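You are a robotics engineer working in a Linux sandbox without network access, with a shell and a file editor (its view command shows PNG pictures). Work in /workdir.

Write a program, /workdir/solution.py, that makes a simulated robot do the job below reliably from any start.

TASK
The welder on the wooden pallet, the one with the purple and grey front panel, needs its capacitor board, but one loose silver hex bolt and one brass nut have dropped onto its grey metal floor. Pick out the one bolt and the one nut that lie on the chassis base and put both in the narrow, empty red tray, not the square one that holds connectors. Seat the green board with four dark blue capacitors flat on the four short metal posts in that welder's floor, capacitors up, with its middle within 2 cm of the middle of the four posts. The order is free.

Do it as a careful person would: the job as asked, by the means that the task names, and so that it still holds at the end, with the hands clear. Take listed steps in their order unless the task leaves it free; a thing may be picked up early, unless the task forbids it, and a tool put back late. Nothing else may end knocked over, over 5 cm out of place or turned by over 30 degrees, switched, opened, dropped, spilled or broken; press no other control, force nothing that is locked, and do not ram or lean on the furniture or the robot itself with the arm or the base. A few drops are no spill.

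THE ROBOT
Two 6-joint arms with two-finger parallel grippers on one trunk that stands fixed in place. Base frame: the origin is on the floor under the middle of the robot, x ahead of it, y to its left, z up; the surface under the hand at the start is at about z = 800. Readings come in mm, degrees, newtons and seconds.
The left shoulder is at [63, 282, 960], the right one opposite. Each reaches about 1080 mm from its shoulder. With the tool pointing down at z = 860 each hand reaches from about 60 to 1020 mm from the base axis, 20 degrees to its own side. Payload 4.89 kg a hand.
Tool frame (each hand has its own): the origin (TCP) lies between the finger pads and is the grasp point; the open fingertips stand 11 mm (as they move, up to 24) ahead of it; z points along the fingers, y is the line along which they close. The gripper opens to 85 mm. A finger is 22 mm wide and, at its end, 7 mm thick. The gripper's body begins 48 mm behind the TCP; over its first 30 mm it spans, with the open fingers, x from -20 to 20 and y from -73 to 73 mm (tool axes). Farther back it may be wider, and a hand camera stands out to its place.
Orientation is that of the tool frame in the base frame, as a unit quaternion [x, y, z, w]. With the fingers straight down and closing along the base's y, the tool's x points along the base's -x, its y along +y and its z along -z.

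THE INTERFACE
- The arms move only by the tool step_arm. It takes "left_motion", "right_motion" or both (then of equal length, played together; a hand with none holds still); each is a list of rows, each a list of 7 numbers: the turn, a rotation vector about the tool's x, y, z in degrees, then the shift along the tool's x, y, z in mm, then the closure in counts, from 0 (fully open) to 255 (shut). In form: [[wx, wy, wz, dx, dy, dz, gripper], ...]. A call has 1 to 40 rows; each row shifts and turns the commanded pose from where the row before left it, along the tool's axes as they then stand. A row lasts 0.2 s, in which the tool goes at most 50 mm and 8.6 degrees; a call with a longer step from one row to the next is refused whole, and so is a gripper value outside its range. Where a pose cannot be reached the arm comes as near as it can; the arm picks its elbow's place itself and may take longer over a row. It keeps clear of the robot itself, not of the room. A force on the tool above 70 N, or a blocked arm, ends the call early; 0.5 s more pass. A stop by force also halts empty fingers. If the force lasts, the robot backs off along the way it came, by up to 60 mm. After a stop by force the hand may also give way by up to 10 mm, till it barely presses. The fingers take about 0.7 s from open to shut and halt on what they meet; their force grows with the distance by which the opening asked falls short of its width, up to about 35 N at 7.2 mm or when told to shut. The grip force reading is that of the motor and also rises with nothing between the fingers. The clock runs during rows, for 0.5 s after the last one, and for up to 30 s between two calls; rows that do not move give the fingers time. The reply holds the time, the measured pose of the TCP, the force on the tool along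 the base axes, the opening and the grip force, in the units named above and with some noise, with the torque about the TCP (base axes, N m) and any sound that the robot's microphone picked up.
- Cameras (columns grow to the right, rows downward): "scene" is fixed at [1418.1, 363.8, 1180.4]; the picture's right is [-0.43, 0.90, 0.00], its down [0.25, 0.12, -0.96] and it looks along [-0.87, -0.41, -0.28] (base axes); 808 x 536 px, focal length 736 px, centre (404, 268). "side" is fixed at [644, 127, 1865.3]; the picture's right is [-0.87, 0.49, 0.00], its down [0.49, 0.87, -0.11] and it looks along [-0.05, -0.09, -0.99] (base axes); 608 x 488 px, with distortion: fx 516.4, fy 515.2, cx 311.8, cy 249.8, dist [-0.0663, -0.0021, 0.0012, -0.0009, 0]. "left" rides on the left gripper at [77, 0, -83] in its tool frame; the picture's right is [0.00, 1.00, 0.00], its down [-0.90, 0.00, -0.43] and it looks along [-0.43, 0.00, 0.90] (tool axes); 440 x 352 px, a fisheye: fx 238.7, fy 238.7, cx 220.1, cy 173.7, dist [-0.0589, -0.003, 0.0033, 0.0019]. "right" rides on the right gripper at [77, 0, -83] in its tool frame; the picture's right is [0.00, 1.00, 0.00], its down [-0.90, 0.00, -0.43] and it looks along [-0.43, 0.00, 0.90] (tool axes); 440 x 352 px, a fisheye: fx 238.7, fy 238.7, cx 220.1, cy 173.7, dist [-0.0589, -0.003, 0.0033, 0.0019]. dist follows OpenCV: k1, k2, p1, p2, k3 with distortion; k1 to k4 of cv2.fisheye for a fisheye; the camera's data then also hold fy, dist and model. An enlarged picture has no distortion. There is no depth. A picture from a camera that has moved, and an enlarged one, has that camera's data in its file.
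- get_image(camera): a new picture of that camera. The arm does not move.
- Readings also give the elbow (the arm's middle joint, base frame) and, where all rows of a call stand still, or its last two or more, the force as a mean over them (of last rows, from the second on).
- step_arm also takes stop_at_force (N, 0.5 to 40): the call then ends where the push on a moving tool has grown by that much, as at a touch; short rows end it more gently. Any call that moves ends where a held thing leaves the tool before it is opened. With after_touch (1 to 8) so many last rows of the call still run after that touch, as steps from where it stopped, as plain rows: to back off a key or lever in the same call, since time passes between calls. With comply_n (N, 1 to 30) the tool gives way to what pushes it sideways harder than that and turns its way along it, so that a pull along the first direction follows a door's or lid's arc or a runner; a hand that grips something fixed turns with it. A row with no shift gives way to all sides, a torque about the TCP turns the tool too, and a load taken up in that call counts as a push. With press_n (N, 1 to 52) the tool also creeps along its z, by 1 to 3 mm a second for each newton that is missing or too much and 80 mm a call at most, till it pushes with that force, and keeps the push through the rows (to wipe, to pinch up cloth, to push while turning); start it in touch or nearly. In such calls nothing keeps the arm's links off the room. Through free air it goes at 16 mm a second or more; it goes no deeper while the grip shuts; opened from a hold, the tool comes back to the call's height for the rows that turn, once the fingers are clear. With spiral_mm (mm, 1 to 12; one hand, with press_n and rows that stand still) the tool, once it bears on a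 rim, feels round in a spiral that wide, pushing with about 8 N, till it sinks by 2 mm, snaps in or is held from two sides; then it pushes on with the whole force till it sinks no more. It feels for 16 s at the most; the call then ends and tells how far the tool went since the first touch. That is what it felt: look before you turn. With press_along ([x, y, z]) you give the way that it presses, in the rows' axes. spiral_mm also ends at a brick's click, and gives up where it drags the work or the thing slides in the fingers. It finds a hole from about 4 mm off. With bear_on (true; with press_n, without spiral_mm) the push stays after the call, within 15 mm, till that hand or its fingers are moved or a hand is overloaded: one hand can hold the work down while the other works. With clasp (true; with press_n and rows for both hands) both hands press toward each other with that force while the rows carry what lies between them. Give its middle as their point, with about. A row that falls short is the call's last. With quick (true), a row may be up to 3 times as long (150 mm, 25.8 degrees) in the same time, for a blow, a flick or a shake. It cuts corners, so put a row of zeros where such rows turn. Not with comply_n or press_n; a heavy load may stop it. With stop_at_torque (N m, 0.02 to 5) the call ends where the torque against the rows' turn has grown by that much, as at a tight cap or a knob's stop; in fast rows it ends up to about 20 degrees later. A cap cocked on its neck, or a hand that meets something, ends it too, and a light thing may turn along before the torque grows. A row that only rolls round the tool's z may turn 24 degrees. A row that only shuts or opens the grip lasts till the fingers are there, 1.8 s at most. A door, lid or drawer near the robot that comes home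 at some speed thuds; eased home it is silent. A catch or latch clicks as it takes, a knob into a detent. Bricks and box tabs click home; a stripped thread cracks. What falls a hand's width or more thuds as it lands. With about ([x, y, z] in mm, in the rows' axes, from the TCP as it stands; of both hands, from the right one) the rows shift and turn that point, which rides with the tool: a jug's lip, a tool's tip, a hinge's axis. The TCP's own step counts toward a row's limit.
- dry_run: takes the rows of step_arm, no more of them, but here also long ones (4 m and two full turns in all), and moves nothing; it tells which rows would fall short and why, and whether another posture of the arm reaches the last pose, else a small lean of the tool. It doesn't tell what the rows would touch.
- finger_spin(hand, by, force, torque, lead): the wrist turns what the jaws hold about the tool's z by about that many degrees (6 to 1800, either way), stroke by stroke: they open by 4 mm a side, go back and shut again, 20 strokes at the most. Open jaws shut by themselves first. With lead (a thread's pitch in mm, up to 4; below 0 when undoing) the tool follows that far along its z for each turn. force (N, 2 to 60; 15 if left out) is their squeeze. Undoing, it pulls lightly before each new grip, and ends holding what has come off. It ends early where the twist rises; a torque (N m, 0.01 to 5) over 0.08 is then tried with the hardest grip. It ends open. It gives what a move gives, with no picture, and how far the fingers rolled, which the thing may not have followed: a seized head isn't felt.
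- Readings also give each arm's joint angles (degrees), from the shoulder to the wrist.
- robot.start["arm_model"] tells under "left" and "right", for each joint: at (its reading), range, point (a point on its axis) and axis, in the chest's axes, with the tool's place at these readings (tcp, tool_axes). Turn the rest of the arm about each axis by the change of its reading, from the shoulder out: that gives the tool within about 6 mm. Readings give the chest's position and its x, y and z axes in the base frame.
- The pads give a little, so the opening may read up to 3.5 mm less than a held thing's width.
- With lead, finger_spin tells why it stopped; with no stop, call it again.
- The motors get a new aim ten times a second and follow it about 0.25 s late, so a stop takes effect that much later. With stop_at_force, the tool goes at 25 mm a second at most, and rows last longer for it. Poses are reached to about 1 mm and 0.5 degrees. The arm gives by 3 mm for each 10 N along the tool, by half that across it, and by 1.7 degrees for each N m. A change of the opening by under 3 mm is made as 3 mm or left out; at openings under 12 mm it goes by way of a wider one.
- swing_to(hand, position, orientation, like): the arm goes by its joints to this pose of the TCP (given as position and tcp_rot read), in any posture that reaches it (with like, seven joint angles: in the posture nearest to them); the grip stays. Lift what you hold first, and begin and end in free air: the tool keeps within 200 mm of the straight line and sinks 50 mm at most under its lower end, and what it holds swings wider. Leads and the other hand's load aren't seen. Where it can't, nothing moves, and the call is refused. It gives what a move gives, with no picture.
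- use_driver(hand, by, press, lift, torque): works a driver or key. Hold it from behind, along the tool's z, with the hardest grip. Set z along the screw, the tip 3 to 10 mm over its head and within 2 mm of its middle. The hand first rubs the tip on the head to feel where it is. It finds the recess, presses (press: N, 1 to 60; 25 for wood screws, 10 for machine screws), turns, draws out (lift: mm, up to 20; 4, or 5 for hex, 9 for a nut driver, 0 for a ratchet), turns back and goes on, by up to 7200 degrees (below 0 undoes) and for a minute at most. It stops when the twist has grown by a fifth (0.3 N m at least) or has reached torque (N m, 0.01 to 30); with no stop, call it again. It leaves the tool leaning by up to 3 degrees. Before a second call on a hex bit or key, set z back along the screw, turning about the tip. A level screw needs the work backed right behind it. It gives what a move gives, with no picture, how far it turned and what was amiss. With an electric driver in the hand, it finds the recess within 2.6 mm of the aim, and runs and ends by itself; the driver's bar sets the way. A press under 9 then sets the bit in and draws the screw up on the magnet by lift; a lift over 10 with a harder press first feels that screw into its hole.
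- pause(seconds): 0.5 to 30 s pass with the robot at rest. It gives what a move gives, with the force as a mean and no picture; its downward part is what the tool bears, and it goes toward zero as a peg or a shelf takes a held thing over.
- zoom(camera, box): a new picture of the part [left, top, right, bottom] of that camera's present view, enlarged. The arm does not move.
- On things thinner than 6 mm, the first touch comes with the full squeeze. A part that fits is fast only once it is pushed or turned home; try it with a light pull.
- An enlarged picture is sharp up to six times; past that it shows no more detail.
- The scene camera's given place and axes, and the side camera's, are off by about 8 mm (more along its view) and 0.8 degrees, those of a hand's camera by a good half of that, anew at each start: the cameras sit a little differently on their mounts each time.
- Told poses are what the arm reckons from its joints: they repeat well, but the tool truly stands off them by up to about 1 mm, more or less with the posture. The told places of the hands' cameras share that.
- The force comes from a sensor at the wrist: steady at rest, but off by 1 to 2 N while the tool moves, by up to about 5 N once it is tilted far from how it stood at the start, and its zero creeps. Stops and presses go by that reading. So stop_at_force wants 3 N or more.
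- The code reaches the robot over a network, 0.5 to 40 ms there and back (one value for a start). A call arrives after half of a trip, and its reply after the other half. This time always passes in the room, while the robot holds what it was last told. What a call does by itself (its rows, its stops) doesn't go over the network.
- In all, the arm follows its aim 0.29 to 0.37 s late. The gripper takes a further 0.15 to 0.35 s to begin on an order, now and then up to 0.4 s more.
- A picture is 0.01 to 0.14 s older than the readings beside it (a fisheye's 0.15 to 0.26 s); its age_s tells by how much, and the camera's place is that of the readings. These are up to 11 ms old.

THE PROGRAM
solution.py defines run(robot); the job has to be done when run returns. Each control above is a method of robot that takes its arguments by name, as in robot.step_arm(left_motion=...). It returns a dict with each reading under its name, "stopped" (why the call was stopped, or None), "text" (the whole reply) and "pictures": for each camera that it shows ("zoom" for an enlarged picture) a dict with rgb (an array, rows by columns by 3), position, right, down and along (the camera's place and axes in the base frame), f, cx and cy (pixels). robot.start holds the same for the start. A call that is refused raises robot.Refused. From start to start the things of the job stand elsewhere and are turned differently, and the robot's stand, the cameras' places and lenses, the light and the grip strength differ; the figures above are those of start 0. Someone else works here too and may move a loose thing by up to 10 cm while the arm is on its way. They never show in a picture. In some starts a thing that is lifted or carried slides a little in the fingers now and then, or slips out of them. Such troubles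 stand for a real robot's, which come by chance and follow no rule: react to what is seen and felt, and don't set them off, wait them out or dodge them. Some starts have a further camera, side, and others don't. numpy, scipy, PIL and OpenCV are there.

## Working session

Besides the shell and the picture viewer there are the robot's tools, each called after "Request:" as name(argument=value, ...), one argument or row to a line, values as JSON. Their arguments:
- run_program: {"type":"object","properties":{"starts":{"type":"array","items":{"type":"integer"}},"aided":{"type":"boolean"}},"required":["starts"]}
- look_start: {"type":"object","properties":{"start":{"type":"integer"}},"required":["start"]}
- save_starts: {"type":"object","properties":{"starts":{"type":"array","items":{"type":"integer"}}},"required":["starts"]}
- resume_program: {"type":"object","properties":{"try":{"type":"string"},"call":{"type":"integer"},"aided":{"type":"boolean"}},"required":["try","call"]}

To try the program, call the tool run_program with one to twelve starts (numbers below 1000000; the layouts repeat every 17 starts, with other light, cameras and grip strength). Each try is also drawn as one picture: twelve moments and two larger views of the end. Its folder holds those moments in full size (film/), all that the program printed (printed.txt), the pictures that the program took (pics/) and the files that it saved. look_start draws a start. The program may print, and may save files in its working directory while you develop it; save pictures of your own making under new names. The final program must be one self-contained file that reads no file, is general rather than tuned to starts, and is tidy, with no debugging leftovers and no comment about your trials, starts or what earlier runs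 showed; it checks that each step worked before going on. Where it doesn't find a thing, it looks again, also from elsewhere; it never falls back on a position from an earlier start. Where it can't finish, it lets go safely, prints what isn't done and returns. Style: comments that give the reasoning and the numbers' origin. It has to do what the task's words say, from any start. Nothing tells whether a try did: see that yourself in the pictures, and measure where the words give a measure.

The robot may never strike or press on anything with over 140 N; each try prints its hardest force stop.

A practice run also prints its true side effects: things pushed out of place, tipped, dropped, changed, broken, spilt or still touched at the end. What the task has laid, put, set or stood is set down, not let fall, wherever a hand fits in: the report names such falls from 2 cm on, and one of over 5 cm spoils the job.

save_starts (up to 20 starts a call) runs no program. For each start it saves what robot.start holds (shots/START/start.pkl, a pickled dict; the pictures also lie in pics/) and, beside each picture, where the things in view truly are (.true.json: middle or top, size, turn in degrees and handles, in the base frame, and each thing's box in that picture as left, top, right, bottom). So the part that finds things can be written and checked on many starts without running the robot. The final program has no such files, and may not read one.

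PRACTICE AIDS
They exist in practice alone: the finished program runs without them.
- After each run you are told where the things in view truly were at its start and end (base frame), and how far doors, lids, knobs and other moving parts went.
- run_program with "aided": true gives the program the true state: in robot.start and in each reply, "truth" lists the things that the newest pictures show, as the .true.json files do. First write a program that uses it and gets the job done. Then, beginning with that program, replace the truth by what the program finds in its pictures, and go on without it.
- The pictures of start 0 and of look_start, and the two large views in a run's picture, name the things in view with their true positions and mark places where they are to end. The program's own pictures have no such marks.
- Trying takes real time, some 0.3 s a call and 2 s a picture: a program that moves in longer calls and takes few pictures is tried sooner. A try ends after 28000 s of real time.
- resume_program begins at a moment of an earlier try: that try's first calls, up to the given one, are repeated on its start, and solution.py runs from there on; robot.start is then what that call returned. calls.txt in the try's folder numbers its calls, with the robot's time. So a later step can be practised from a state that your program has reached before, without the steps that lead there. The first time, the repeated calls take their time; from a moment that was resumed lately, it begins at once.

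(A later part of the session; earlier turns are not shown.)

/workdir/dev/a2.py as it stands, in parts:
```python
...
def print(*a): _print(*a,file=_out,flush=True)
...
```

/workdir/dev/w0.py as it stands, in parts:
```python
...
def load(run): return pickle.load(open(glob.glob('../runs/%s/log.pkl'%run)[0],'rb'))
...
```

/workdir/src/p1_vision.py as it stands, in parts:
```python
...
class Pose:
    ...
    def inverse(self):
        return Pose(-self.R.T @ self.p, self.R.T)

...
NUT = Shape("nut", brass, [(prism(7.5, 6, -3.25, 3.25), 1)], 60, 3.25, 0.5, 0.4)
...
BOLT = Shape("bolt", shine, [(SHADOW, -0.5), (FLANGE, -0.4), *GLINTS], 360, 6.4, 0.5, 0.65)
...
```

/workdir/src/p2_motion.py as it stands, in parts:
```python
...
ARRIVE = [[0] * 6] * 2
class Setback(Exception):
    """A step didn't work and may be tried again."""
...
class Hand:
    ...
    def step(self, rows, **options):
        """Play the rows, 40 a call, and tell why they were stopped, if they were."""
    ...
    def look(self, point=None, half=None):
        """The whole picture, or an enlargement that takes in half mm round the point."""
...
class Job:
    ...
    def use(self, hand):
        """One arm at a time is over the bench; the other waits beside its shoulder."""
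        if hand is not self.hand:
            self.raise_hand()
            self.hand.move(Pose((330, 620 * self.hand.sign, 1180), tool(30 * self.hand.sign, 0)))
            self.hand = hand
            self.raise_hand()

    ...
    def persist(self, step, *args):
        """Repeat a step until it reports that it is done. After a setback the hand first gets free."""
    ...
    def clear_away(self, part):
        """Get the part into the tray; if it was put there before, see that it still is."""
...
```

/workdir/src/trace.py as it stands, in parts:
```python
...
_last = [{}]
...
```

Request:
run_program(
  starts=[3400,3404,3406,3408,3410,3412,3413,3414,3416],
)

```text
start 3400: the program ran to its end; ended at 208 s after 114 calls; force stops 0; side effects: none; picture: runs/014_start3400/film.png
truly, at the start (base frame, mm): hex bolt middle [897.0, -47.0, 814.0], turned -90.0 degrees; red bolt tray middle [576.0, 268.0, 811.0], turned 93.0 degrees; brass nut middle [906.0, -102.0, 813.0], turned -90.0 degrees; capacitor board middle [486.0, 30.0, 825.0], turned -90.0 degrees; welder chassis board standoffs top [911.0, -66.0, 820.0], turned -86.0 degrees; current wire connector middle [919.0, -264.0, 1022.0], turned -105.0 degrees; current knob middle [887.0, -246.0, 960.0], turned to 0.0 degrees (shut -135.0, open 135.0); current twisted wires middle [920.0, -228.0, 1015.0]; connector housing middle [678.0, -386.0, 808.0], turned -56.0 degrees; connector housing middle [712.0, -386.0, 808.0], turned 44.0 degrees; red connector tray middle [695.0, -402.0, 811.0], turned -88.0 degrees; sleeved lead connector middle [712.0, 89.0, 803.0], turned 162.0 degrees; connector housing middle [678.0, -420.0, 808.0], turned -25.0 degrees; arc force twisted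 wires middle [953.0, -209.0, 1018.0]; spare black air screwdriver middle [734.0, 376.0, 821.0], turned 0.0 degrees; connector housing middle [712.0, -420.0, 808.0], turned -60.0 degrees
truly, at the end (base frame, mm): hex bolt middle [551.0, 260.0, 808.0], turned -43.0 degrees; red bolt tray middle [576.0, 268.0, 811.0], turned 93.0 degrees; brass nut middle [593.0, 266.0, 807.0], turned -45.0 degrees; capacitor board middle [911.0, -66.0, 845.0], turned -86.0 degrees; welder chassis board standoffs top [911.0, -66.0, 820.0], turned -86.0 degrees; connector housing middle [678.0, -386.0, 808.0], turned -56.0 degrees; connector housing middle [678.0, -420.0, 808.0], turned -25.0 degrees; red connector tray middle [695.0, -402.0, 811.0], turned -88.0 degrees; connector housing middle [712.0, -386.0, 808.0], turned 44.0 degrees
truly, parts that move: current knob turns from -135 (shut) to 135 (open) degrees: 0 at the start, 0 to 0 on the way, 0 at the end; driver bit slides from 0 (shut) to 3 (open) mm: 0 at the start, 0 to 0 on the way, 0 at the end; fan rotor turns from 0 (shut) to 360 (open) degrees: -0 at the start, -0 to -0 on the way, -0 at the end; left pallet stop turns from 0 (shut) to 175 (open) degrees: -0 at the start, -0 to -0 on the way, -0 at the end; breaker toggle turns from -25 (shut) to 25 (open) degrees: -25 at the start, -25 to -25 on the way, -25 at the end; arc force knob turns from -135 (shut) to 135 (open) degrees: 0 at the start, 0 to 0 on the way, 0 at the end
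the nut and the bolt are in the narrow tray, and the board is seated

start 3404: the program ran to its end; ended at 246 s after 137 calls; force stops 0; side effects: none; picture: runs/014_start3404/film.png
truly, at the start (base frame, mm): hex bolt middle [947.0, -97.0, 814.0], turned -90.0 degrees; red bolt tray middle [553.0, 348.0, 811.0], turned 24.0 degrees; brass nut middle [956.0, -152.0, 813.0], turned -90.0 degrees; capacitor board middle [606.0, -84.0, 825.0], turned -90.0 degrees; welder chassis board standoffs top [961.0, -116.0, 820.0], turned -86.0 degrees; spare black air screwdriver middle [784.0, 326.0, 821.0], turned 0.0 degrees; left pallet stop middle [859.0, 217.0, 800.0], turned to -0.0 degrees (shut 0.0, open 175.0); connector housing middle [728.0, -436.0, 808.0], turned -56.0 degrees; sleeved lead connector middle [762.0, 39.0, 803.0], turned 162.0 degrees; connector housing middle [728.0, -470.0, 808.0], turned -25.0 degrees; red connector tray middle [745.0, -452.0, 811.0], turned -88.0 degrees; connector housing middle [762.0, -436.0, 808.0], turned 44.0 degrees; driver bit middle [844.0, -214.0, 818.0], slid to 0.0 (shut 0.0, open 3.0); red lead middle [839.0, 46.0, 817.0]
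truly, at the end (base frame, mm): hex bolt middle [542.0, 358.0, 808.0], turned -41.0 degrees; red bolt tray middle [553.0, 348.0, 811.0], turned 24.0 degrees; brass nut middle [560.0, 328.0, 807.0], turned -41.0 degrees; capacitor board middle [962.0, -117.0, 845.0], turned -86.0 degrees; welder chassis board standoffs top [961.0, -116.0, 820.0], turned -86.0 degrees; hand brush middle [410.0, 770.0, 839.0], turned -86.0 degrees
truly, parts that move: left pallet stop turns from 0 (shut) to 175 (open) degrees: -0 at the start, -0 to -0 on the way, -0 at the end; driver bit slides from 0 (shut) to 3 (open) mm: 0 at the start, 0 to 0 on the way, 0 at the end; fan rotor turns from 0 (shut) to 360 (open) degrees: -0 at the start, -0 to -0 on the way, -0 at the end; breaker toggle turns from -25 (shut) to 25 (open) degrees: -25 at the start, -25 to -25 on the way, -25 at the end; current knob turns from -135 (shut) to 135 (open) degrees: 0 at the start, 0 to 0 on the way, 0 at the end
setback: the board has moved
setback: stopped in row 7 (right hand): the held thing left the tool; the commanded pose is now the measured one
the nut and the bolt are in the narrow tray, and the board is seated

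start 3406: the program ran to its end; ended at 219 s after 116 calls; force stops 0; side effects: none; picture: runs/014_start3406/film.png
truly, at the start (base frame, mm): hex bolt middle [897.0, -47.0, 814.0], turned -90.0 degrees; red bolt tray middle [603.0, 374.0, 811.0], turned 145.0 degrees; brass nut middle [906.0, -102.0, 813.0], turned -90.0 degrees; capacitor board middle [540.0, -15.0, 825.0], turned -90.0 degrees; welder chassis board standoffs top [911.0, -66.0, 820.0], turned -86.0 degrees; current knob middle [887.0, -246.0, 960.0], turned to 0.0 degrees (shut -135.0, open 135.0); current wire connector middle [919.0, -264.0, 1022.0], turned -105.0 degrees; current twisted wires middle [920.0, -228.0, 1015.0]; connector housing middle [678.0, -386.0, 808.0], turned -56.0 degrees; connector housing middle [712.0, -386.0, 808.0], turned 44.0 degrees; red connector tray middle [695.0, -402.0, 811.0], turned -88.0 degrees; connector housing middle [678.0, -420.0, 808.0], turned -25.0 degrees; connector housing middle [712.0, -420.0, 808.0], turned -60.0 degrees; driver direction switch middle [872.0, -327.0, 843.0], turned to 0.0 degrees (shut 0.0, open 90.0); air screwdriver middle [840.0, -281.0, 819.0], turned 23.0 degrees; right pallet stop middle [808.0, -367.0, 800.0], turned to -0.0 degrees (shut 0.0, open 175.0)
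truly, at the end (base frame, mm): hex bolt middle [588.0, 353.0, 808.0], turned -43.0 degrees; red bolt tray middle [603.0, 374.0, 811.0], turned 145.0 degrees; brass nut middle [612.0, 387.0, 807.0], turned -41.0 degrees; capacitor board middle [910.0, -65.0, 845.0], turned -86.0 degrees; welder chassis board standoffs top [911.0, -66.0, 820.0], turned -86.0 degrees; hand brush middle [360.0, 820.0, 839.0], turned -86.0 degrees; connector housing middle [678.0, -386.0, 808.0], turned -56.0 degrees; connector housing middle [678.0, -420.0, 808.0], turned -25.0 degrees; red connector tray middle [695.0, -402.0, 811.0], turned -88.0 degrees; connector housing middle [712.0, -386.0, 808.0], turned 44.0 degrees
truly, parts that move: current knob turns from -135 (shut) to 135 (open) degrees: 0 at the start, 0 to 0 on the way, 0 at the end; driver direction switch turns from 0 (shut) to 90 (open) degrees: 0 at the start, 0 to 0 on the way, 0 at the end; right pallet stop turns from 0 (shut) to 175 (open) degrees: -0 at the start, -0 to -0 on the way, -0 at the end; driver bit slides from 0 (shut) to 3 (open) mm: 0 at the start, 0 to 0 on the way, 0 at the end; fan rotor turns from 0 (shut) to 360 (open) degrees: -0 at the start, -0 to -0 on the way, -0 at the end; breaker toggle turns from -25 (shut) to 25 (open) degrees: -25 at the start, -25 to -25 on the way, -25 at the end; left pallet stop turns from 0 (shut) to 175 (open) degrees: -0 at the start, -0 to -0 on the way, -0 at the end; arc force knob turns from -135 (shut) to 135 (open) degrees: 0 at the start, 0 to 0 on the way, 0 at the end
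the nut and the bolt are in the narrow tray, and the board is seated

start 3408: the program ran to its end; ended at 210 s after 116 calls; force stops 0; side effects: none; picture: runs/014_start3408/film.png
truly, at the start (base frame, mm): hex bolt middle [947.0, -147.0, 814.0], turned -90.0 degrees; red bolt tray middle [528.0, 247.0, 811.0], turned 151.0 degrees; brass nut middle [956.0, -202.0, 813.0], turned -90.0 degrees; capacitor board middle [613.0, -142.0, 825.0], turned -90.0 degrees; welder chassis board standoffs top [961.0, -166.0, 820.0], turned -86.0 degrees; spade terminal middle [758.0, 62.0, 803.0], turned 134.0 degrees; connector housing middle [728.0, -486.0, 808.0], turned -56.0 degrees; sleeved lead connector middle [762.0, -10.0, 803.0], turned 162.0 degrees; connector housing middle [728.0, -520.0, 808.0], turned -25.0 degrees; red connector tray middle [745.0, -502.0, 811.0], turned -88.0 degrees; connector housing middle [762.0, -486.0, 808.0], turned 44.0 degrees; driver bit middle [844.0, -264.0, 818.0], slid to 0.0 (shut 0.0, open 3.0); spare black air screwdriver middle [784.0, 276.0, 821.0], turned 0.0 degrees; cable tie clipping middle [829.0, 112.0, 793.0], turned -86.0 degrees; screw dish middle [837.0, -186.0, 810.0], turned -90.0 degrees; red lead middle [839.0, -4.0, 817.0]
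truly, at the end (base frame, mm): hex bolt middle [514.0, 224.0, 808.0], turned -42.0 degrees; red bolt tray middle [528.0, 247.0, 811.0], turned 151.0 degrees; brass nut middle [530.0, 285.0, 807.0], turned -52.0 degrees; capacitor board middle [961.0, -165.0, 845.0], turned -86.0 degrees; welder chassis board standoffs top [961.0, -166.0, 820.0], turned -86.0 degrees; hand brush middle [410.0, 720.0, 839.0], turned -86.0 degrees
truly, parts that move: driver bit slides from 0 (shut) to 3 (open) mm: 0 at the start, 0 to 0 on the way, 0 at the end; fan rotor turns from 0 (shut) to 360 (open) degrees: -0 at the start, -0 to -0 on the way, -0 at the end; breaker toggle turns from -25 (shut) to 25 (open) degrees: -25 at the start, -25 to -25 on the way, -25 at the end; current knob turns from -135 (shut) to 135 (open) degrees: 0 at the start, 0 to 0 on the way, 0 at the end; arc force knob turns from -135 (shut) to 135 (open) degrees: 0 at the start, 0 to 0 on the way, 0 at the end; left pallet stop turns from 0 (shut) to 175 (open) degrees: -0 at the start, -0 to -0 on the way, -0 at the end
setback: stopped in row 39 (right hand): the held thing left the tool; the commanded pose is now the measured one
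the nut and the bolt are in the narrow tray, and the board is seated

start 3410: the program ran to its end; ended at 208 s after 114 calls; force stops 0; side effects: none; picture: runs/014_start3410/film.png
truly, at the start (base frame, mm): hex bolt middle [847.0, -97.0, 814.0], turned -90.0 degrees; red bolt tray middle [517.0, 200.0, 811.0], turned 131.0 degrees; brass nut middle [856.0, -152.0, 813.0], turned -90.0 degrees; capacitor board middle [439.0, 55.0, 825.0], turned -90.0 degrees; welder chassis board standoffs top [861.0, -116.0, 820.0], turned -86.0 degrees; current wire connector middle [869.0, -314.0, 1022.0], turned -105.0 degrees; current knob middle [837.0, -296.0, 960.0], turned to 0.0 degrees (shut -135.0, open 135.0); current twisted wires middle [870.0, -278.0, 1015.0]; left pallet stop middle [759.0, 217.0, 800.0], turned to -0.0 degrees (shut 0.0, open 175.0); spade terminal middle [658.0, 112.0, 803.0], turned 134.0 degrees; arc force twisted wires middle [903.0, -259.0, 1018.0]; spare black air screwdriver middle [684.0, 326.0, 821.0], turned 0.0 degrees; meter twisted wires middle [932.0, -318.0, 1044.0]; lamp twisted wires middle [893.0, -232.0, 1002.0]; arc force wire connector middle [915.0, -244.0, 1054.0], turned -132.0 degrees; arc force knob middle [904.0, -292.0, 960.0], turned to 0.0 degrees (shut -135.0, open 135.0)
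truly, at the end (base frame, mm): hex bolt middle [498.0, 179.0, 808.0], turned -33.0 degrees; red bolt tray middle [517.0, 200.0, 811.0], turned 131.0 degrees; brass nut middle [530.0, 214.0, 807.0], turned -44.0 degrees; capacitor board middle [860.0, -115.0, 845.0], turned -87.0 degrees; welder chassis board standoffs top [861.0, -116.0, 820.0], turned -86.0 degrees; hand brush middle [310.0, 770.0, 839.0], turned -86.0 degrees; current knob middle [837.0, -296.0, 960.0], turned to 0.0 degrees (shut -135.0, open 135.0); small screw middle [710.0, -151.0, 811.0], turned -96.0 degrees; small screw middle [710.0, -144.0, 811.0], turned 82.0 degrees; small screw middle [717.0, -162.0, 811.0], turned 82.0 degrees; current twisted wires middle [870.0, -278.0, 1015.0]; small screw middle [710.0, -136.0, 811.0], turned -136.0 degrees; small screw middle [717.0, -155.0, 811.0], turned -115.0 degrees; small screw middle [710.0, -129.0, 811.0], turned 46.0 degrees; small screw middle [717.0, -148.0, 811.0], turned -112.0 degrees; current wire connector middle [869.0, -314.0, 1022.0], turned -105.0 degrees
truly, parts that move: current knob turns from -135 (shut) to 135 (open) degrees: 0 at the start, 0 to 0 on the way, 0 at the end; left pallet stop turns from 0 (shut) to 175 (open) degrees: -0 at the start, -0 to -0 on the way, -0 at the end; arc force knob turns from -135 (shut) to 135 (open) degrees: 0 at the start, 0 to 0 on the way, 0 at the end; driver direction switch turns from 0 (shut) to 90 (open) degrees: 0 at the start, 0 to 0 on the way, 0 at the end; driver bit slides from 0 (shut) to 3 (open) mm: 0 at the start, 0 to 0 on the way, 0 at the end; fan rotor turns from 0 (shut) to 360 (open) degrees: -0 at the start, -0 to -0 on the way, -0 at the end; breaker toggle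 turns from -25 (shut) to 25 (open) degrees: -25 at the start, -25 to -25 on the way, -25 at the end
the nut and the bolt are in the narrow tray, and the board is seated

start 3412: the program ran to its end; ended at 218 s after 122 calls; force stops 0; side effects: none; picture: runs/014_start3412/film.png
truly, at the start (base frame, mm): hex bolt middle [897.0, -147.0, 814.0], turned -90.0 degrees; red bolt tray middle [619.0, 50.0, 811.0], turned -36.0 degrees; brass nut middle [906.0, -202.0, 813.0], turned -90.0 degrees; capacitor board middle [491.0, -143.0, 825.0], turned -90.0 degrees; welder chassis board standoffs top [911.0, -166.0, 820.0], turned -86.0 degrees; spare black air screwdriver middle [734.0, 276.0, 821.0], turned 0.0 degrees; spade terminal middle [708.0, 62.0, 803.0], turned 134.0 degrees; left pallet stop middle [809.0, 167.0, 800.0], turned to -0.0 degrees (shut 0.0, open 175.0); sleeved lead connector middle [712.0, -11.0, 803.0], turned 162.0 degrees; current knob middle [887.0, -346.0, 960.0], turned to 0.0 degrees (shut -135.0, open 135.0); connector housing middle [678.0, -486.0, 808.0], turned -56.0 degrees; red lead middle [789.0, -4.0, 817.0]; current wire connector middle [919.0, -364.0, 1022.0], turned -105.0 degrees; current twisted wires middle [920.0, -328.0, 1015.0]; connector housing middle [712.0, -486.0, 808.0], turned 44.0 degrees; red connector tray middle [695.0, -502.0, 811.0], turned -88.0 degrees
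truly, at the end (base frame, mm): hex bolt middle [600.0, 34.0, 808.0], turned -59.0 degrees; red bolt tray middle [619.0, 50.0, 811.0], turned -36.0 degrees; brass nut middle [626.0, 64.0, 807.0], turned -55.0 degrees; capacitor board middle [909.0, -165.0, 845.0], turned -87.0 degrees; welder chassis board standoffs top [911.0, -166.0, 820.0], turned -86.0 degrees; hand brush middle [360.0, 720.0, 839.0], turned -86.0 degrees; small screw middle [760.0, -201.0, 811.0], turned -96.0 degrees; small screw middle [760.0, -194.0, 811.0], turned 82.0 degrees; small screw middle [760.0, -186.0, 811.0], turned -136.0 degrees; small screw middle [760.0, -179.0, 811.0], turned 46.0 degrees; small screw middle [760.0, -171.0, 811.0], turned -99.0 degrees; small screw middle [767.0, -212.0, 811.0], turned 82.0 degrees; small screw middle [767.0, -205.0, 811.0], turned -115.0 degrees; small screw middle [767.0, -198.0, 811.0], turned -112.0 degrees; small screw middle [767.0, -190.0, 811.0], turned -9.0 degrees; small screw middle [767.0, -182.0, 811.0], turned 90.0 degrees
truly, parts that move: left pallet stop turns from 0 (shut) to 175 (open) degrees: -0 at the start, -0 to -0 on the way, -0 at the end; current knob turns from -135 (shut) to 135 (open) degrees: 0 at the start, 0 to 0 on the way, 0 at the end; driver bit slides from 0 (shut) to 3 (open) mm: 0 at the start, 0 to 0 on the way, 0 at the end; fan rotor turns from 0 (shut) to 360 (open) degrees: -0 at the start, -0 to -0 on the way, -0 at the end; arc force knob turns from -135 (shut) to 135 (open) degrees: 0 at the start, 0 to 0 on the way, 0 at the end
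setback: the board isn't where it was
the nut and the bolt are in the narrow tray, and the board is seated

start 3413: the program ran to its end; ended at 218 s after 122 calls; force stops 0; side effects: none; picture: runs/014_start3413/film.png
truly, at the start (base frame, mm): hex bolt middle [847.0, -47.0, 814.0], turned -90.0 degrees; red bolt tray middle [578.0, 221.0, 811.0], turned 75.0 degrees; brass nut middle [856.0, -102.0, 813.0], turned -90.0 degrees; capacitor board middle [485.0, -44.0, 825.0], turned -90.0 degrees; welder chassis board standoffs top [861.0, -66.0, 820.0], turned -86.0 degrees; current knob middle [837.0, -246.0, 960.0], turned to 0.0 degrees (shut -135.0, open 135.0); current twisted wires middle [870.0, -228.0, 1015.0]; current wire connector middle [869.0, -264.0, 1022.0], turned -105.0 degrees; lamp twisted wires middle [893.0, -182.0, 1002.0]; driver bit middle [744.0, -164.0, 818.0], slid to 0.0 (shut 0.0, open 3.0); spade terminal middle [658.0, 162.0, 803.0], turned 134.0 degrees; arc force twisted wires middle [903.0, -209.0, 1018.0]; lamp wire connector middle [895.0, -148.0, 1009.0], turned -113.0 degrees; arc force wire connector middle [915.0, -194.0, 1054.0], turned -132.0 degrees; welder front panel middle [869.0, -224.0, 905.0], turned -86.0 degrees; sleeved lead connector middle [662.0, 89.0, 803.0], turned 162.0 degrees
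truly, at the end (base frame, mm): hex bolt middle [557.0, 219.0, 808.0], turned -44.0 degrees; red bolt tray middle [578.0, 221.0, 811.0], turned 75.0 degrees; brass nut middle [591.0, 213.0, 807.0], turned -47.0 degrees; capacitor board middle [859.0, -66.0, 845.0], turned -86.0 degrees; welder chassis board standoffs top [861.0, -66.0, 820.0], turned -86.0 degrees; hand brush middle [310.0, 820.0, 839.0], turned -86.0 degrees; current knob middle [837.0, -246.0, 960.0], turned to 0.0 degrees (shut -135.0, open 135.0); connector housing middle [628.0, -386.0, 808.0], turned -56.0 degrees; current wire connector middle [869.0, -264.0, 1022.0], turned -105.0 degrees; current twisted wires middle [870.0, -228.0, 1015.0]; connector housing middle [662.0, -386.0, 808.0], turned 44.0 degrees; red connector tray middle [645.0, -402.0, 811.0], turned -88.0 degrees; connector housing middle [628.0, -420.0, 808.0], turned -25.0 degrees; small screw middle [710.0, -101.0, 811.0], turned -96.0 degrees; driver bit middle [741.0, -166.0, 818.0], slid to 0.0 (shut 0.0, open 3.0); small screw middle [717.0, -112.0, 811.0], turned 82.0 degrees
truly, parts that move: current knob turns from -135 (shut) to 135 (open) degrees: 0 at the start, 0 to 0 on the way, 0 at the end; driver bit slides from 0 (shut) to 3 (open) mm: 0 at the start, 0 to 0 on the way, 0 at the end; arc force knob turns from -135 (shut) to 135 (open) degrees: 0 at the start, 0 to 0 on the way, 0 at the end; fan rotor turns from 0 (shut) to 360 (open) degrees: -0 at the start, -0 to -0 on the way, -0 at the end; left pallet stop turns from 0 (shut) to 175 (open) degrees: -0 at the start, -0 to -0 on the way, -0 at the end; breaker toggle turns from -25 (shut) to 25 (open) degrees: -25 at the start, -25 to -25 on the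 way, -25 at the end
setback: the board isn't where it was
the nut and the bolt are in the narrow tray, and the board is seated

start 3414: the program ran to its end; ended at 234 s after 128 calls; force stops 0; side effects: none; picture: runs/014_start3414/film.png
truly, at the start (base frame, mm): hex bolt middle [897.0, -147.0, 814.0], turned -90.0 degrees; red bolt tray middle [603.0, 288.0, 811.0], turned 13.0 degrees; brass nut middle [906.0, -202.0, 813.0], turned -90.0 degrees; capacitor board middle [562.0, -28.0, 825.0], turned -90.0 degrees; welder chassis board standoffs top [911.0, -166.0, 820.0], turned -86.0 degrees; current knob middle [887.0, -346.0, 960.0], turned to 0.0 degrees (shut -135.0, open 135.0); current wire connector middle [919.0, -364.0, 1022.0], turned -105.0 degrees; current twisted wires middle [920.0, -328.0, 1015.0]; connector housing middle [678.0, -486.0, 808.0], turned -56.0 degrees; driver bit middle [794.0, -264.0, 818.0], slid to 0.0 (shut 0.0, open 3.0); connector housing middle [712.0, -486.0, 808.0], turned 44.0 degrees; red connector tray middle [695.0, -502.0, 811.0], turned -88.0 degrees; connector housing middle [678.0, -520.0, 808.0], turned -25.0 degrees; lamp twisted wires middle [943.0, -282.0, 1002.0]; connector housing middle [712.0, -520.0, 808.0], turned -60.0 degrees; arc force twisted wires middle [953.0, -309.0, 1018.0]
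truly, at the end (base frame, mm): hex bolt middle [591.0, 302.0, 809.0], turned -58.0 degrees; red bolt tray middle [603.0, 288.0, 811.0], turned 13.0 degrees; brass nut middle [602.0, 267.0, 807.0], turned -44.0 degrees; capacitor board middle [911.0, -165.0, 845.0], turned -86.0 degrees; welder chassis board standoffs top [911.0, -166.0, 820.0], turned -86.0 degrees; hand brush middle [360.0, 720.0, 839.0], turned -86.0 degrees; small screw middle [760.0, -201.0, 811.0], turned -96.0 degrees; small screw middle [760.0, -194.0, 811.0], turned 82.0 degrees; small screw middle [760.0, -186.0, 811.0], turned -136.0 degrees; small screw middle [760.0, -179.0, 811.0], turned 46.0 degrees; small screw middle [760.0, -171.0, 811.0], turned -99.0 degrees; small screw middle [767.0, -205.0, 811.0], turned -115.0 degrees; small screw middle [767.0, -212.0, 811.0], turned 82.0 degrees; small screw middle [767.0, -198.0, 811.0], turned -112.0 degrees; small screw middle [767.0, -190.0, 811.0], turned -9.0 degrees; small screw middle [767.0, -182.0, 811.0], turned 90.0 degrees
truly, parts that move: current knob turns from -135 (shut) to 135 (open) degrees: 0 at the start, 0 to 0 on the way, 0 at the end; driver bit slides from 0 (shut) to 3 (open) mm: 0 at the start, 0 to 0 on the way, 0 at the end; left pallet stop turns from 0 (shut) to 175 (open) degrees: -0 at the start, -0 to -0 on the way, -0 at the end; fan rotor turns from 0 (shut) to 360 (open) degrees: -0 at the start, -0 to -0 on the way, -0 at the end; arc force knob turns from -135 (shut) to 135 (open) degrees: 0 at the start, 0 to 0 on the way, 0 at the end; breaker toggle turns from -25 (shut) to 25 (open) degrees: -25 at the start, -25 to -25 on the way, -25 at the end
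setback: stopped in row 7 (right hand): the held thing left the tool; the commanded pose is now the measured one
the nut and the bolt are in the narrow tray, and the board is seated

start 3416: the program ran to its end; ended at 218 s after 116 calls; force stops 0; side effects: none; picture: runs/014_start3416/film.png
truly, at the start (base frame, mm): hex bolt middle [897.0, -97.0, 814.0], turned -90.0 degrees; red bolt tray middle [592.0, 320.0, 811.0], turned -153.0 degrees; brass nut middle [906.0, -152.0, 813.0], turned -90.0 degrees; capacitor board middle [522.0, -57.0, 825.0], turned -90.0 degrees; welder chassis board standoffs top [911.0, -116.0, 820.0], turned -86.0 degrees; current knob middle [887.0, -296.0, 960.0], turned to 0.0 degrees (shut -135.0, open 135.0); connector housing middle [678.0, -436.0, 808.0], turned -56.0 degrees; current wire connector middle [919.0, -314.0, 1022.0], turned -105.0 degrees; current twisted wires middle [920.0, -278.0, 1015.0]; driver bit middle [794.0, -214.0, 818.0], slid to 0.0 (shut 0.0, open 3.0); connector housing middle [712.0, -436.0, 808.0], turned 44.0 degrees; red connector tray middle [695.0, -452.0, 811.0], turned -88.0 degrees; connector housing middle [678.0, -470.0, 808.0], turned -25.0 degrees; connector housing middle [712.0, -470.0, 808.0], turned -60.0 degrees; lamp twisted wires middle [943.0, -232.0, 1002.0]; screw dish middle [787.0, -136.0, 810.0], turned -90.0 degrees
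truly, at the end (base frame, mm): hex bolt middle [579.0, 330.0, 808.0], turned -42.0 degrees; red bolt tray middle [592.0, 320.0, 811.0], turned -153.0 degrees; brass nut middle [599.0, 303.0, 807.0], turned -44.0 degrees; capacitor board middle [912.0, -116.0, 845.0], turned -86.0 degrees; welder chassis board standoffs top [911.0, -116.0, 820.0], turned -86.0 degrees; hand brush middle [360.0, 770.0, 839.0], turned -86.0 degrees; small screw middle [760.0, -144.0, 811.0], turned 82.0 degrees; small screw middle [760.0, -136.0, 811.0], turned -136.0 degrees; small screw middle [767.0, -162.0, 811.0], turned 82.0 degrees; small screw middle [767.0, -155.0, 811.0], turned -115.0 degrees; small screw middle [760.0, -129.0, 811.0], turned 46.0 degrees; small screw middle [767.0, -148.0, 811.0], turned -112.0 degrees; connector housing middle [678.0, -436.0, 808.0], turned -56.0 degrees; small screw middle [760.0, -121.0, 811.0], turned -99.0 degrees; small screw middle [767.0, -140.0, 811.0], turned -9.0 degrees; small screw middle [773.0, -166.0, 811.0], turned -159.0 degrees
truly, parts that move: current knob turns from -135 (shut) to 135 (open) degrees: 0 at the start, 0 to 0 on the way, 0 at the end; driver bit slides from 0 (shut) to 3 (open) mm: 0 at the start, 0 to 0 on the way, 0 at the end; fan rotor turns from 0 (shut) to 360 (open) degrees: -0 at the start, -0 to -0 on the way, -0 at the end; breaker toggle turns from -25 (shut) to 25 (open) degrees: -25 at the start, -25 to -25 on the way, -25 at the end; left pallet stop turns from 0 (shut) to 175 (open) degrees: -0 at the start, -0 to -0 on the way, -0 at the end
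the nut and the bolt are in the narrow tray, and the board is seated
```

View /workdir/runs/014_start3408/film.png

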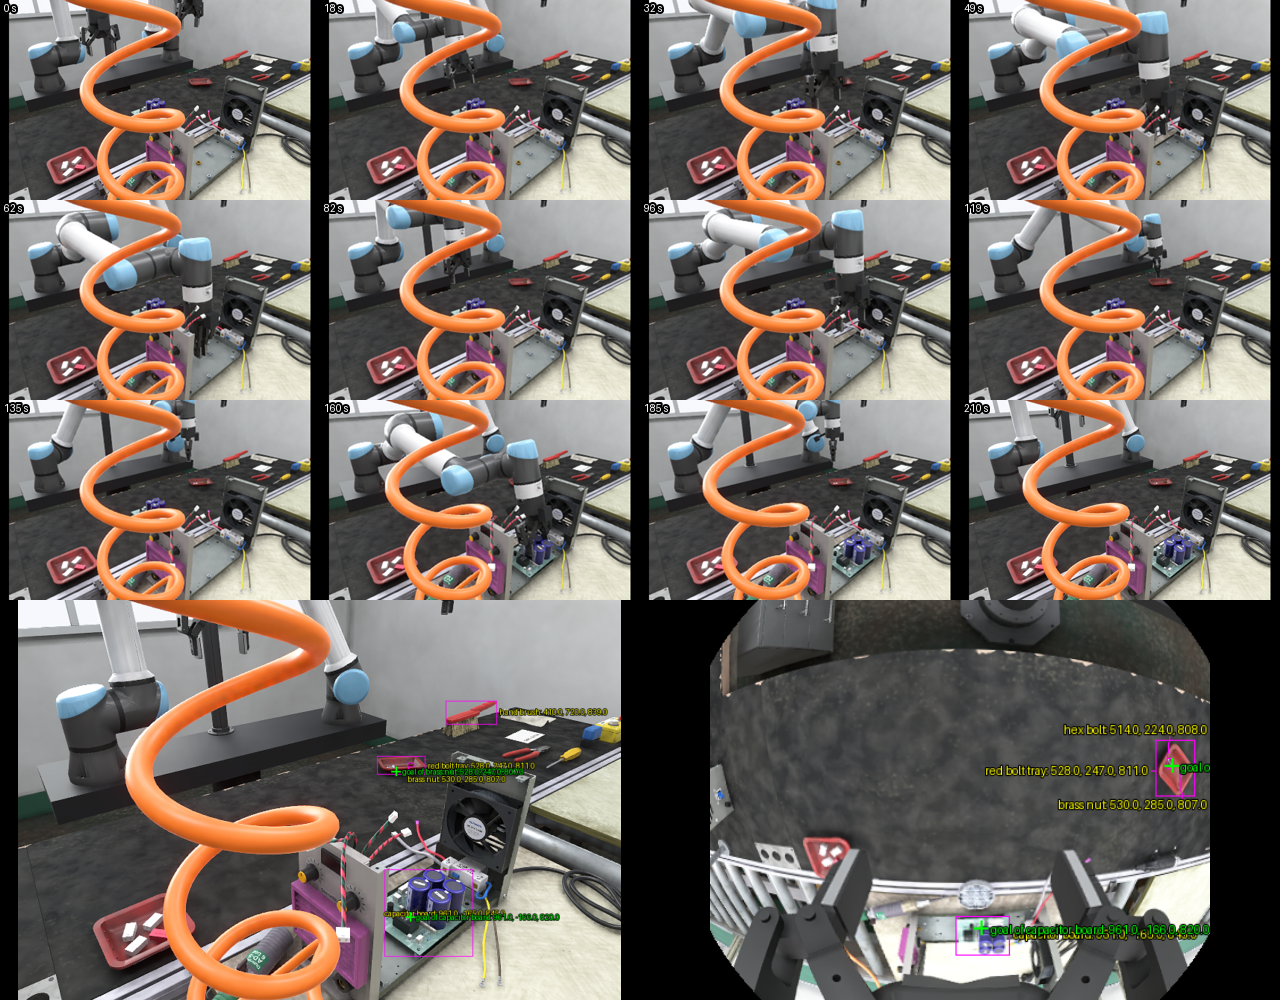

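```bash
cd /workdir && ls runs/014_start3408 runs/014_start3408/film | head -40; grep -n "left the tool" runs/014_start34*/calls.txt | cut -c1-260; tail -5 runs/014_start3408/calls.txt | cut -c1-200
```

```text
runs/014_start3408:
calls.txt
film
film.png
pics
printed.txt
solution.py

runs/014_start3408/film:
00_0s.png
01_18s.png
02_32s.png
03_49s.png
04_62s.png
05_82s.png
06_96s.png
07_119s.png
08_135s.png
09_160s.png
10_185s.png
11_210s.png
112 203.9 s step_arm
113 203.9 s zoom
114 205.2 s step_arm
115 206.0 s step_arm
116 210.0 s step_arm
```

```bash
cd /workdir && sed -n 22,52p runs/014_start3408/calls.txt | tr '\n' ';'; echo; ls runs/014_start3408/pics | grep -v json | head -60 | tr '\n' ' '; cat runs/014_start3408/printed.txt
```

```text
22 38.6 s get_image;23 43.8 s step_arm;24 45.0 s step_arm;25 45.0 s zoom;26 47.6 s step_arm;27 49.2 s step_arm;28 50.8 s step_arm;29 50.8 s zoom;30 52.4 s step_arm;31 52.4 s zoom;32 54.0 s step_arm;33 57.1 s step_arm;34 58.1 s step_arm;35 59.3 s step_arm;36 60.5 s step_arm;37 62.1 s step_arm;38 70.2 s step_arm;39 72.0 s step_arm;40 74.0 s step_arm;41 75.8 s step_arm;42 77.6 s step_arm;43 77.6 s zoom;44 77.8 s zoom;45 81.9 s step_arm;46 81.9 s zoom;47 85.4 s step_arm;48 85.4 s get_image;49 90.5 s step_arm;50 90.5 s zoom;51 95.8 s step_arm;52 97.4 s step_arm;
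000_left.png 000_right.png 000_scene.png 000_side.png 007_right.png 008_zoom.png 010_zoom.png 013_zoom.png 015_zoom.png 018_zoom.png 020_zoom.png 023_zoom.png 025_zoom.png 028_right.png 032_zoom.png 037_zoom.png 039_zoom.png 055_zoom.png 056_zoom.png 059_zoom.png 061_right.png 064_zoom.png 069_zoom.png 072_zoom.png 082_right.png 091_zoom.png 093_zoom.png 095_right.png 098_right.png 101_right.png 104_right.png 107_right.png 109_right.png 111_right.png 120_zoom.png 121_zoom.png 125_right.png 127_zoom.png 130_zoom.png 132_zoom.png 134_right.png 137_zoom.png 139_zoom.png setback: stopped in row 39 (right hand): the held thing left the tool; the commanded pose is now the measured one
the nut and the bolt are in the narrow tray, and the board is seated
```

```bash
cd /workdir && python3 - <<'EOF'
from PIL import Image
names=['039_zoom','055_zoom','056_zoom','059_zoom','082_right','091_zoom','130_zoom','137_zoom']
W=Image.new('RGB',(1280,640))
for i,n in enumerate(names):
    im=Image.open(f'runs/014_start3408/pics/{n}.png').convert('RGB'); im.thumbnail((320,320)); W.paste(im,(320*(i%4),320*(i//4)))
W.save('/tmp/m3408.png')
EOF
```

```text
(no output)
```

View /tmp/m3408.png

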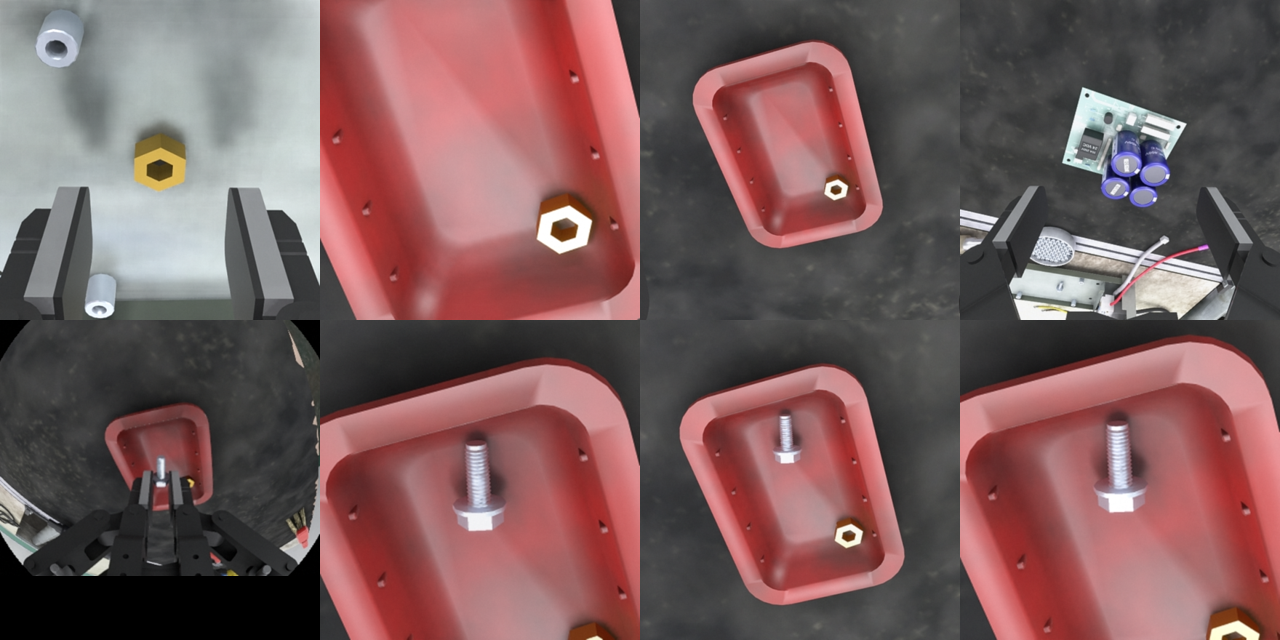

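```bash
cd /workdir/src && cp ../solution.py ../final_014.py && cat trace.py && cat exp3.py
```

```text
# ================= DEV TRACE =================
import functools, pickle, time, traceback
np.set_printoptions(suppress=True, precision=1, linewidth=200)
_out = open('trace.txt', 'w'); _LOG = []; _depth = [0]; _scores = []; _T = [0.0]
def _p(*a): print('%6.1f' % _T[0], '  ' * _depth[0], *a, file=_out, flush=True)
def _s(v):
    if isinstance(v, Pose): return 'P(%s y%.1f t%.1f)' % (v.p, v.yaw, v.tilt)
    if isinstance(v, Shape): return v.name + '/' + v.channel.__name__
    if isinstance(v, Sight): return _s(v.pose) + ' share %.2f' % v.share
    if isinstance(v, (View, Hand, Job)) or callable(v): return ''
    if isinstance(v, (float, np.floating)): return '%.2f' % v
    if isinstance(v, (tuple, list)): return '(' + ' '.join(_s(x) for x in v[-4:]) + ')'
    return str(v)
def _wrap(owner, name, enter=False):
    f = owner[name] if isinstance(owner, dict) else getattr(owner, name)
    @functools.wraps(f)
    def g(*a, **k):
        if enter: _p('>', name, _s(a)); _depth[0] += 1
        n = len(_scores)
        try: r = f(*a, **k)
        except Exception as e:
            _p('!!', name, repr(e)[:300]); raise
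        finally:
            if enter: _depth[0] -= 1
        if not enter and not (name == 'find_shape' and r[1] is None): _p(name, _s(a[:4] if name.startswith('find') else a[-1:]), '->', _s(r), ' '.join('%.2f' % x for x in _scores[n:][-3:]))
        return r
    if isinstance(owner, dict): owner[name] = g
    else: setattr(owner, name, g)
def _score(name):
    f = globals()[name]
    def g(*a, **k):
        r = f(*a, **k); _scores.append(r[0]); return r
    globals()[name] = g
_score('match'); _score('find_pattern')
for _n in ('find_board', 'find_posts', 'find_shape', 'solve_mount'): _wrap(globals(), _n)
for _n in ('calibrate', 'locate_welder', 'locate_board', 'locate_tray', 'locate_part', 'pick', 'deliver', 'take_board', 'carry_board', 'let_go', 'use', 'seat_board'): _wrap(Job, _n, True)
_wrap(Job, 'is_seated')
_read0, _step0, _look0 = Hand.read, Hand.step, Hand.look
def _read(self, reply):
    _read0(self, reply); self.reply = reply; _T[0] = reply['time']
def _step(self, rows, **o):
    r = _step0(self, rows, **o)
    if len(rows) != 2 or np.any(rows): _p('step', self.side[0], len(rows), o or '', _s(self.pose), 'tipz %.1f w %.1f' % (self.tips[2], self.width), 'F', self.reply[self.side + '_force'], (r or '')[:110], '|'.join(l for l in self.reply['text'].split('\n') if not l.startswith(('left', 'right', 'chest', 'time', 'stopped')))[:200])
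    return r
def _look(self, *a):
    v = _look0(self, *a); _LOG.append(dict(pic=v.lens, cam=(v.camera.p, v.camera.R), t=_T[0], tag='%d t%.0f' % (len(_LOG), _T[0]), truth=_last[0].get('truth'))); _p('look', len(_LOG) - 1); return v
Hand.read, Hand.step, Hand.look = _read, _step, _look
_run0 = run
_last = [{}]
class _Proxy:
    def __init__(self, robot): self._r = robot
    def __getattr__(self, n):
        f = getattr(self._r, n)
        if n not in ('get_image', 'zoom'): return f
        def g(**k):
            _last[0] = f(**k); return _last[0]
        return g
def run(robot):
    try: _run0(_Proxy(robot))
    except Exception: traceback.print_exc(file=_out); raise
    finally: _out.flush(); pickle.dump(_LOG, open('log.pkl', 'wb'))

# ---- experiment: the parts are let fall at random moments of the carry, the program has to recover
_rng = np.random.default_rng()
_drops = {'nut': 0, 'bolt': 4}
_pick0, _move0 = Job.pick, Hand.move
_cur = [None]
def _pick(self, part, pose):
    _cur[0] = None
    _pick0(self, part, pose)
    print('picked', part.name, _s(pose), 'by', _s(self.hand.pose), self.hand.width)
    if _drops[part.name] > 0:
        _drops[part.name] -= 1
        _cur[0] = 0.0 if _drops[part.name] >= (2 if part is BOLT else 1) else _rng.uniform(0.1, 0.6)
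def _move(self, *way, mm=35):
    if _cur[0] is None or not self.holding:
        return _move0(self, *way, mm=mm)
    share, _cur[0] = _cur[0], None
    rows = self.rows(way, mm)
    n = int(share * len(rows))
    if n: self.step(rows[:n])
    else: self.step([[0, 0, _rng.uniform(-20, 20), 0, 0, 0]] * 1 + [[0] * 6] * 2)
    self.jaws(self.width + 4)
    print('let fall at', self.tips)
    self.jaws(0)
    raise Setback('simulated slip')
Job.pick, Hand.move = _pick, _move
```

```bash
cd /workdir/src && cat > exp5.py <<'EOF'

# ---- experiment: watch the part in the fingers during the carry
_move0 = Hand.move
_carry0 = Job.carry_part
_on = [False]
def _peek(self):
    self.look(self.pose((6, 0, 20)), 22)
    for t in _last[0].get('truth') or []:
        if t.get('name') in ('brass nut', 'hex bolt'):
            m = np.array(t.get('middle'), float)
            if np.linalg.norm(m - self.pose.p) < 60: print(t['name'], 'in tool', self.pose.inverse()(m), 'w', self.width, 'look', len(_LOG) - 1)
def _move(self, *way, mm=35):
    if not _on[0]: return _move0(self, *way, mm=mm)
    rows = self.rows(way, mm)
    _peek(self)
    for k in range(0, len(rows), 8):
        s = self.step(rows[k:k + 8] + ARRIVE)
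        _peek(self)
        if s: raise Setback(s)
def _carry(self, drop):
    _on[0] = True
    try: _carry0(self, drop)
    finally: _on[0] = False
Hand.move, Job.carry_part = _move, _carry
def _work(self):
    self.use(self.right); self.persist(self.calibrate); self.persist(self.locate_welder)
    self.clear_away(NUT); self.clear_away(BOLT)
Job.work = _work
EOF
cat p1_vision.py p2_motion.py trace.py exp5.py > ../solution.py; python3 - <<'EOF'
import json,glob
f=sorted(glob.glob('/workdir/shots/8/pics/*scene*.true.json'))[0]
d=json.load(open(f)); print(type(d), (d[:2] if isinstance(d,list) else list(d.items())[:2]))
EOF
```

```text
<class 'dict'> [('time_s', 0.0), ('things', [{'name': 'hex bolt', 'centre': [947.0, -147.0, 814.0], 'size': [13.0, 11.0, 21.0], 'yaw': -90.0, 'tilt': 101, 'foot_top_z': [807.0, 822.0], 'box': [227, 450, 242, 467]}, {'name': 'red bolt tray', 'centre': [528.0, 247.0, 811.0], 'size': [68.0, 105.0, 22.0], 'yaw': 151.0, 'tilt': 0, 'foot_top_z': [800.0, 822.0], 'box': [573, 279, 666, 332]}, {'name': 'brass nut', 'centre': [956.0, -202.0, 813.0], 'size': [13.0, 15.0, 6.0], 'yaw': -90.0, 'tilt': 0, 'foot_top_z': [810.0, 816.0], 'box': [181, 447, 195, 460]}, {'name': 'capacitor board', 'centre': [613.0, -142.0, 825.0], 'size': [126.0, 106.0, 51.0], 'yaw': -90.0, 'tilt': 0, 'foot_top_z': [800.0, 851.0], 'box': [292, 268, 397, 331]}, {'name': 'welder chassis board standoffs', 'top': [961.0, -166.0, 820.0], 'size': [132.0, 110.0], 'yaw': -86.0}, {'name': 'spade terminal', 'centre': [758.0, 62.0, 803.0], 'size': [16.0, 7.0, 6.0], 'yaw': 134.0, 'tilt': 0, 'foot_top_z': [800.0, 806.0], 'box': [450, 388, 463, 396]}, {'name': 'spare black air screwdriver', 'centre': [784.0, 276.0, 821.0], 'size': [36.0, 36.0, 243.0], 'yaw': 0.0, 'tilt': 90, 'foot_top_z': [798.0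, 843.0], 'box': [528, 409, 748, 464]}, {'name': 'driver bit', 'centre': [844.0, -264.0, 818.0], 'moves': 'slides', 'axis': [0.4, -0.92, 0.0], 'now': 0.0, 'shut_open': [0.0, 3.0], 'box': [170, 374, 216, 381]}, {'name': 'screw dish', 'centre': [837.0, -186.0, 810.0], 'size': [80.0, 80.0, 20.0], 'yaw': -90.0, 'tilt': 0, 'foot_top_z': [800.0, 820.0], 'box': [216, 364, 282, 417]}, {'name': 'connector housing', 'centre': [728.0, -486.0, 808.0], 'size': [28.0, 14.0, 9.0], 'yaw': -56.0, 'tilt': 0, 'foot_top_z': [804.0, 813.0], 'box': [96, 297, 110, 309]}, {'name': 'sleeved lead connector', 'centre': [762.0, -11.0, 803.0], 'size': [10.0, 10.0, 6.0], 'yaw': 162.0, 'tilt': 0, 'foot_top_z': [800.0, 806.0], 'box': [395, 377, 406, 388]}, {'name': 'connector housing', 'centre': [762.0, -486.0, 808.0], 'size': [28.0, 14.0, 9.0], 'yaw': 44.0, 'tilt': 0, 'foot_top_z': [804.0, 813.0]}, {'name': 'red connector tray', 'centre': [745.0, -502.0, 811.0], 'size': [105.0, 100.0, 22.0], 'yaw': -88.0, 'tilt': 0, 'foot_top_z': [800.0, 822.0], 'box': [90, 278, 134, 327]}, {'name': 'connector housing', 'centre': [728.0, -520.0, 808.0], 'size': [28.0, 14.0, 9.0], 'yaw': -25.0, 'tilt': 0, 'foot_top_z': [804.0, 813.0]}, {'name': 'left pallet stop', 'centre': [859.0, 167.0, 800.0], 'handles': [[864.0, 167.0, 806.0]], 'moves': 'turns', 'axis': [0.0, -1.0, 0.0], 'pivot': [840.0, 167.0, 806.0], 'now': -0.0, 'shut_open': [0.0, 175.0], 'box': [519, 449, 535, 488]}, {'name': 'connector housing', 'centre': [762.0, -520.0, 808.0], 'size': [28.0, 14.0, 9.0], 'yaw': -60.0, 'tilt': 0, 'foot_top_z': [804.0, 813.0]}])]
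```

Request:
run_program(
  starts=[3408],
  aided=true,
)

```text
start 3408: the program ran to its end; ended at 156 s after 95 calls; force stops 0; side effects: none; picture: runs/015_start3408/film.png
truly, at the start (base frame, mm): hex bolt middle [947.0, -147.0, 814.0], turned -90.0 degrees; red bolt tray middle [528.0, 247.0, 811.0], turned 151.0 degrees; brass nut middle [956.0, -202.0, 813.0], turned -90.0 degrees; capacitor board middle [613.0, -142.0, 825.0], turned -90.0 degrees; welder chassis board standoffs top [961.0, -166.0, 820.0], turned -86.0 degrees; spade terminal middle [758.0, 62.0, 803.0], turned 134.0 degrees; connector housing middle [728.0, -486.0, 808.0], turned -56.0 degrees; sleeved lead connector middle [762.0, -10.0, 803.0], turned 162.0 degrees; connector housing middle [728.0, -520.0, 808.0], turned -25.0 degrees; red connector tray middle [745.0, -502.0, 811.0], turned -88.0 degrees; connector housing middle [762.0, -486.0, 808.0], turned 44.0 degrees; driver bit middle [844.0, -264.0, 818.0], slid to 0.0 (shut 0.0, open 3.0); spare black air screwdriver middle [784.0, 276.0, 821.0], turned 0.0 degrees; cable tie clipping middle [829.0, 112.0, 793.0], turned -86.0 degrees; screw dish middle [837.0, -186.0, 810.0], turned -90.0 degrees; red lead middle [839.0, -4.0, 817.0]
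truly, at the end (base frame, mm): hex bolt middle [514.0, 224.0, 808.0], turned -42.0 degrees; red bolt tray middle [528.0, 247.0, 811.0], turned 151.0 degrees; brass nut middle [537.0, 261.0, 807.0], turned -42.0 degrees; capacitor board middle [613.0, -142.0, 825.0], turned -90.0 degrees; welder chassis board standoffs top [961.0, -166.0, 820.0], turned -86.0 degrees; hand brush middle [410.0, 720.0, 839.0], turned -86.0 degrees
truly, parts that move: driver bit slides from 0 (shut) to 3 (open) mm: 0 at the start, 0 to 0 on the way, 0 at the end; fan rotor turns from 0 (shut) to 360 (open) degrees: -0 at the start, -0 to -0 on the way, -0 at the end; breaker toggle turns from -25 (shut) to 25 (open) degrees: -25 at the start, -25 to -25 on the way, -25 at the end; current knob turns from -135 (shut) to 135 (open) degrees: 0 at the start, 0 to 0 on the way, 0 at the end; arc force knob turns from -135 (shut) to 135 (open) degrees: 0 at the start, 0 to 0 on the way, 0 at the end; left pallet stop turns from 0 (shut) to 175 (open) degrees: -0 at the start, -0 to -0 on the way, -0 at the end
not done, or not seen in its place: board
```

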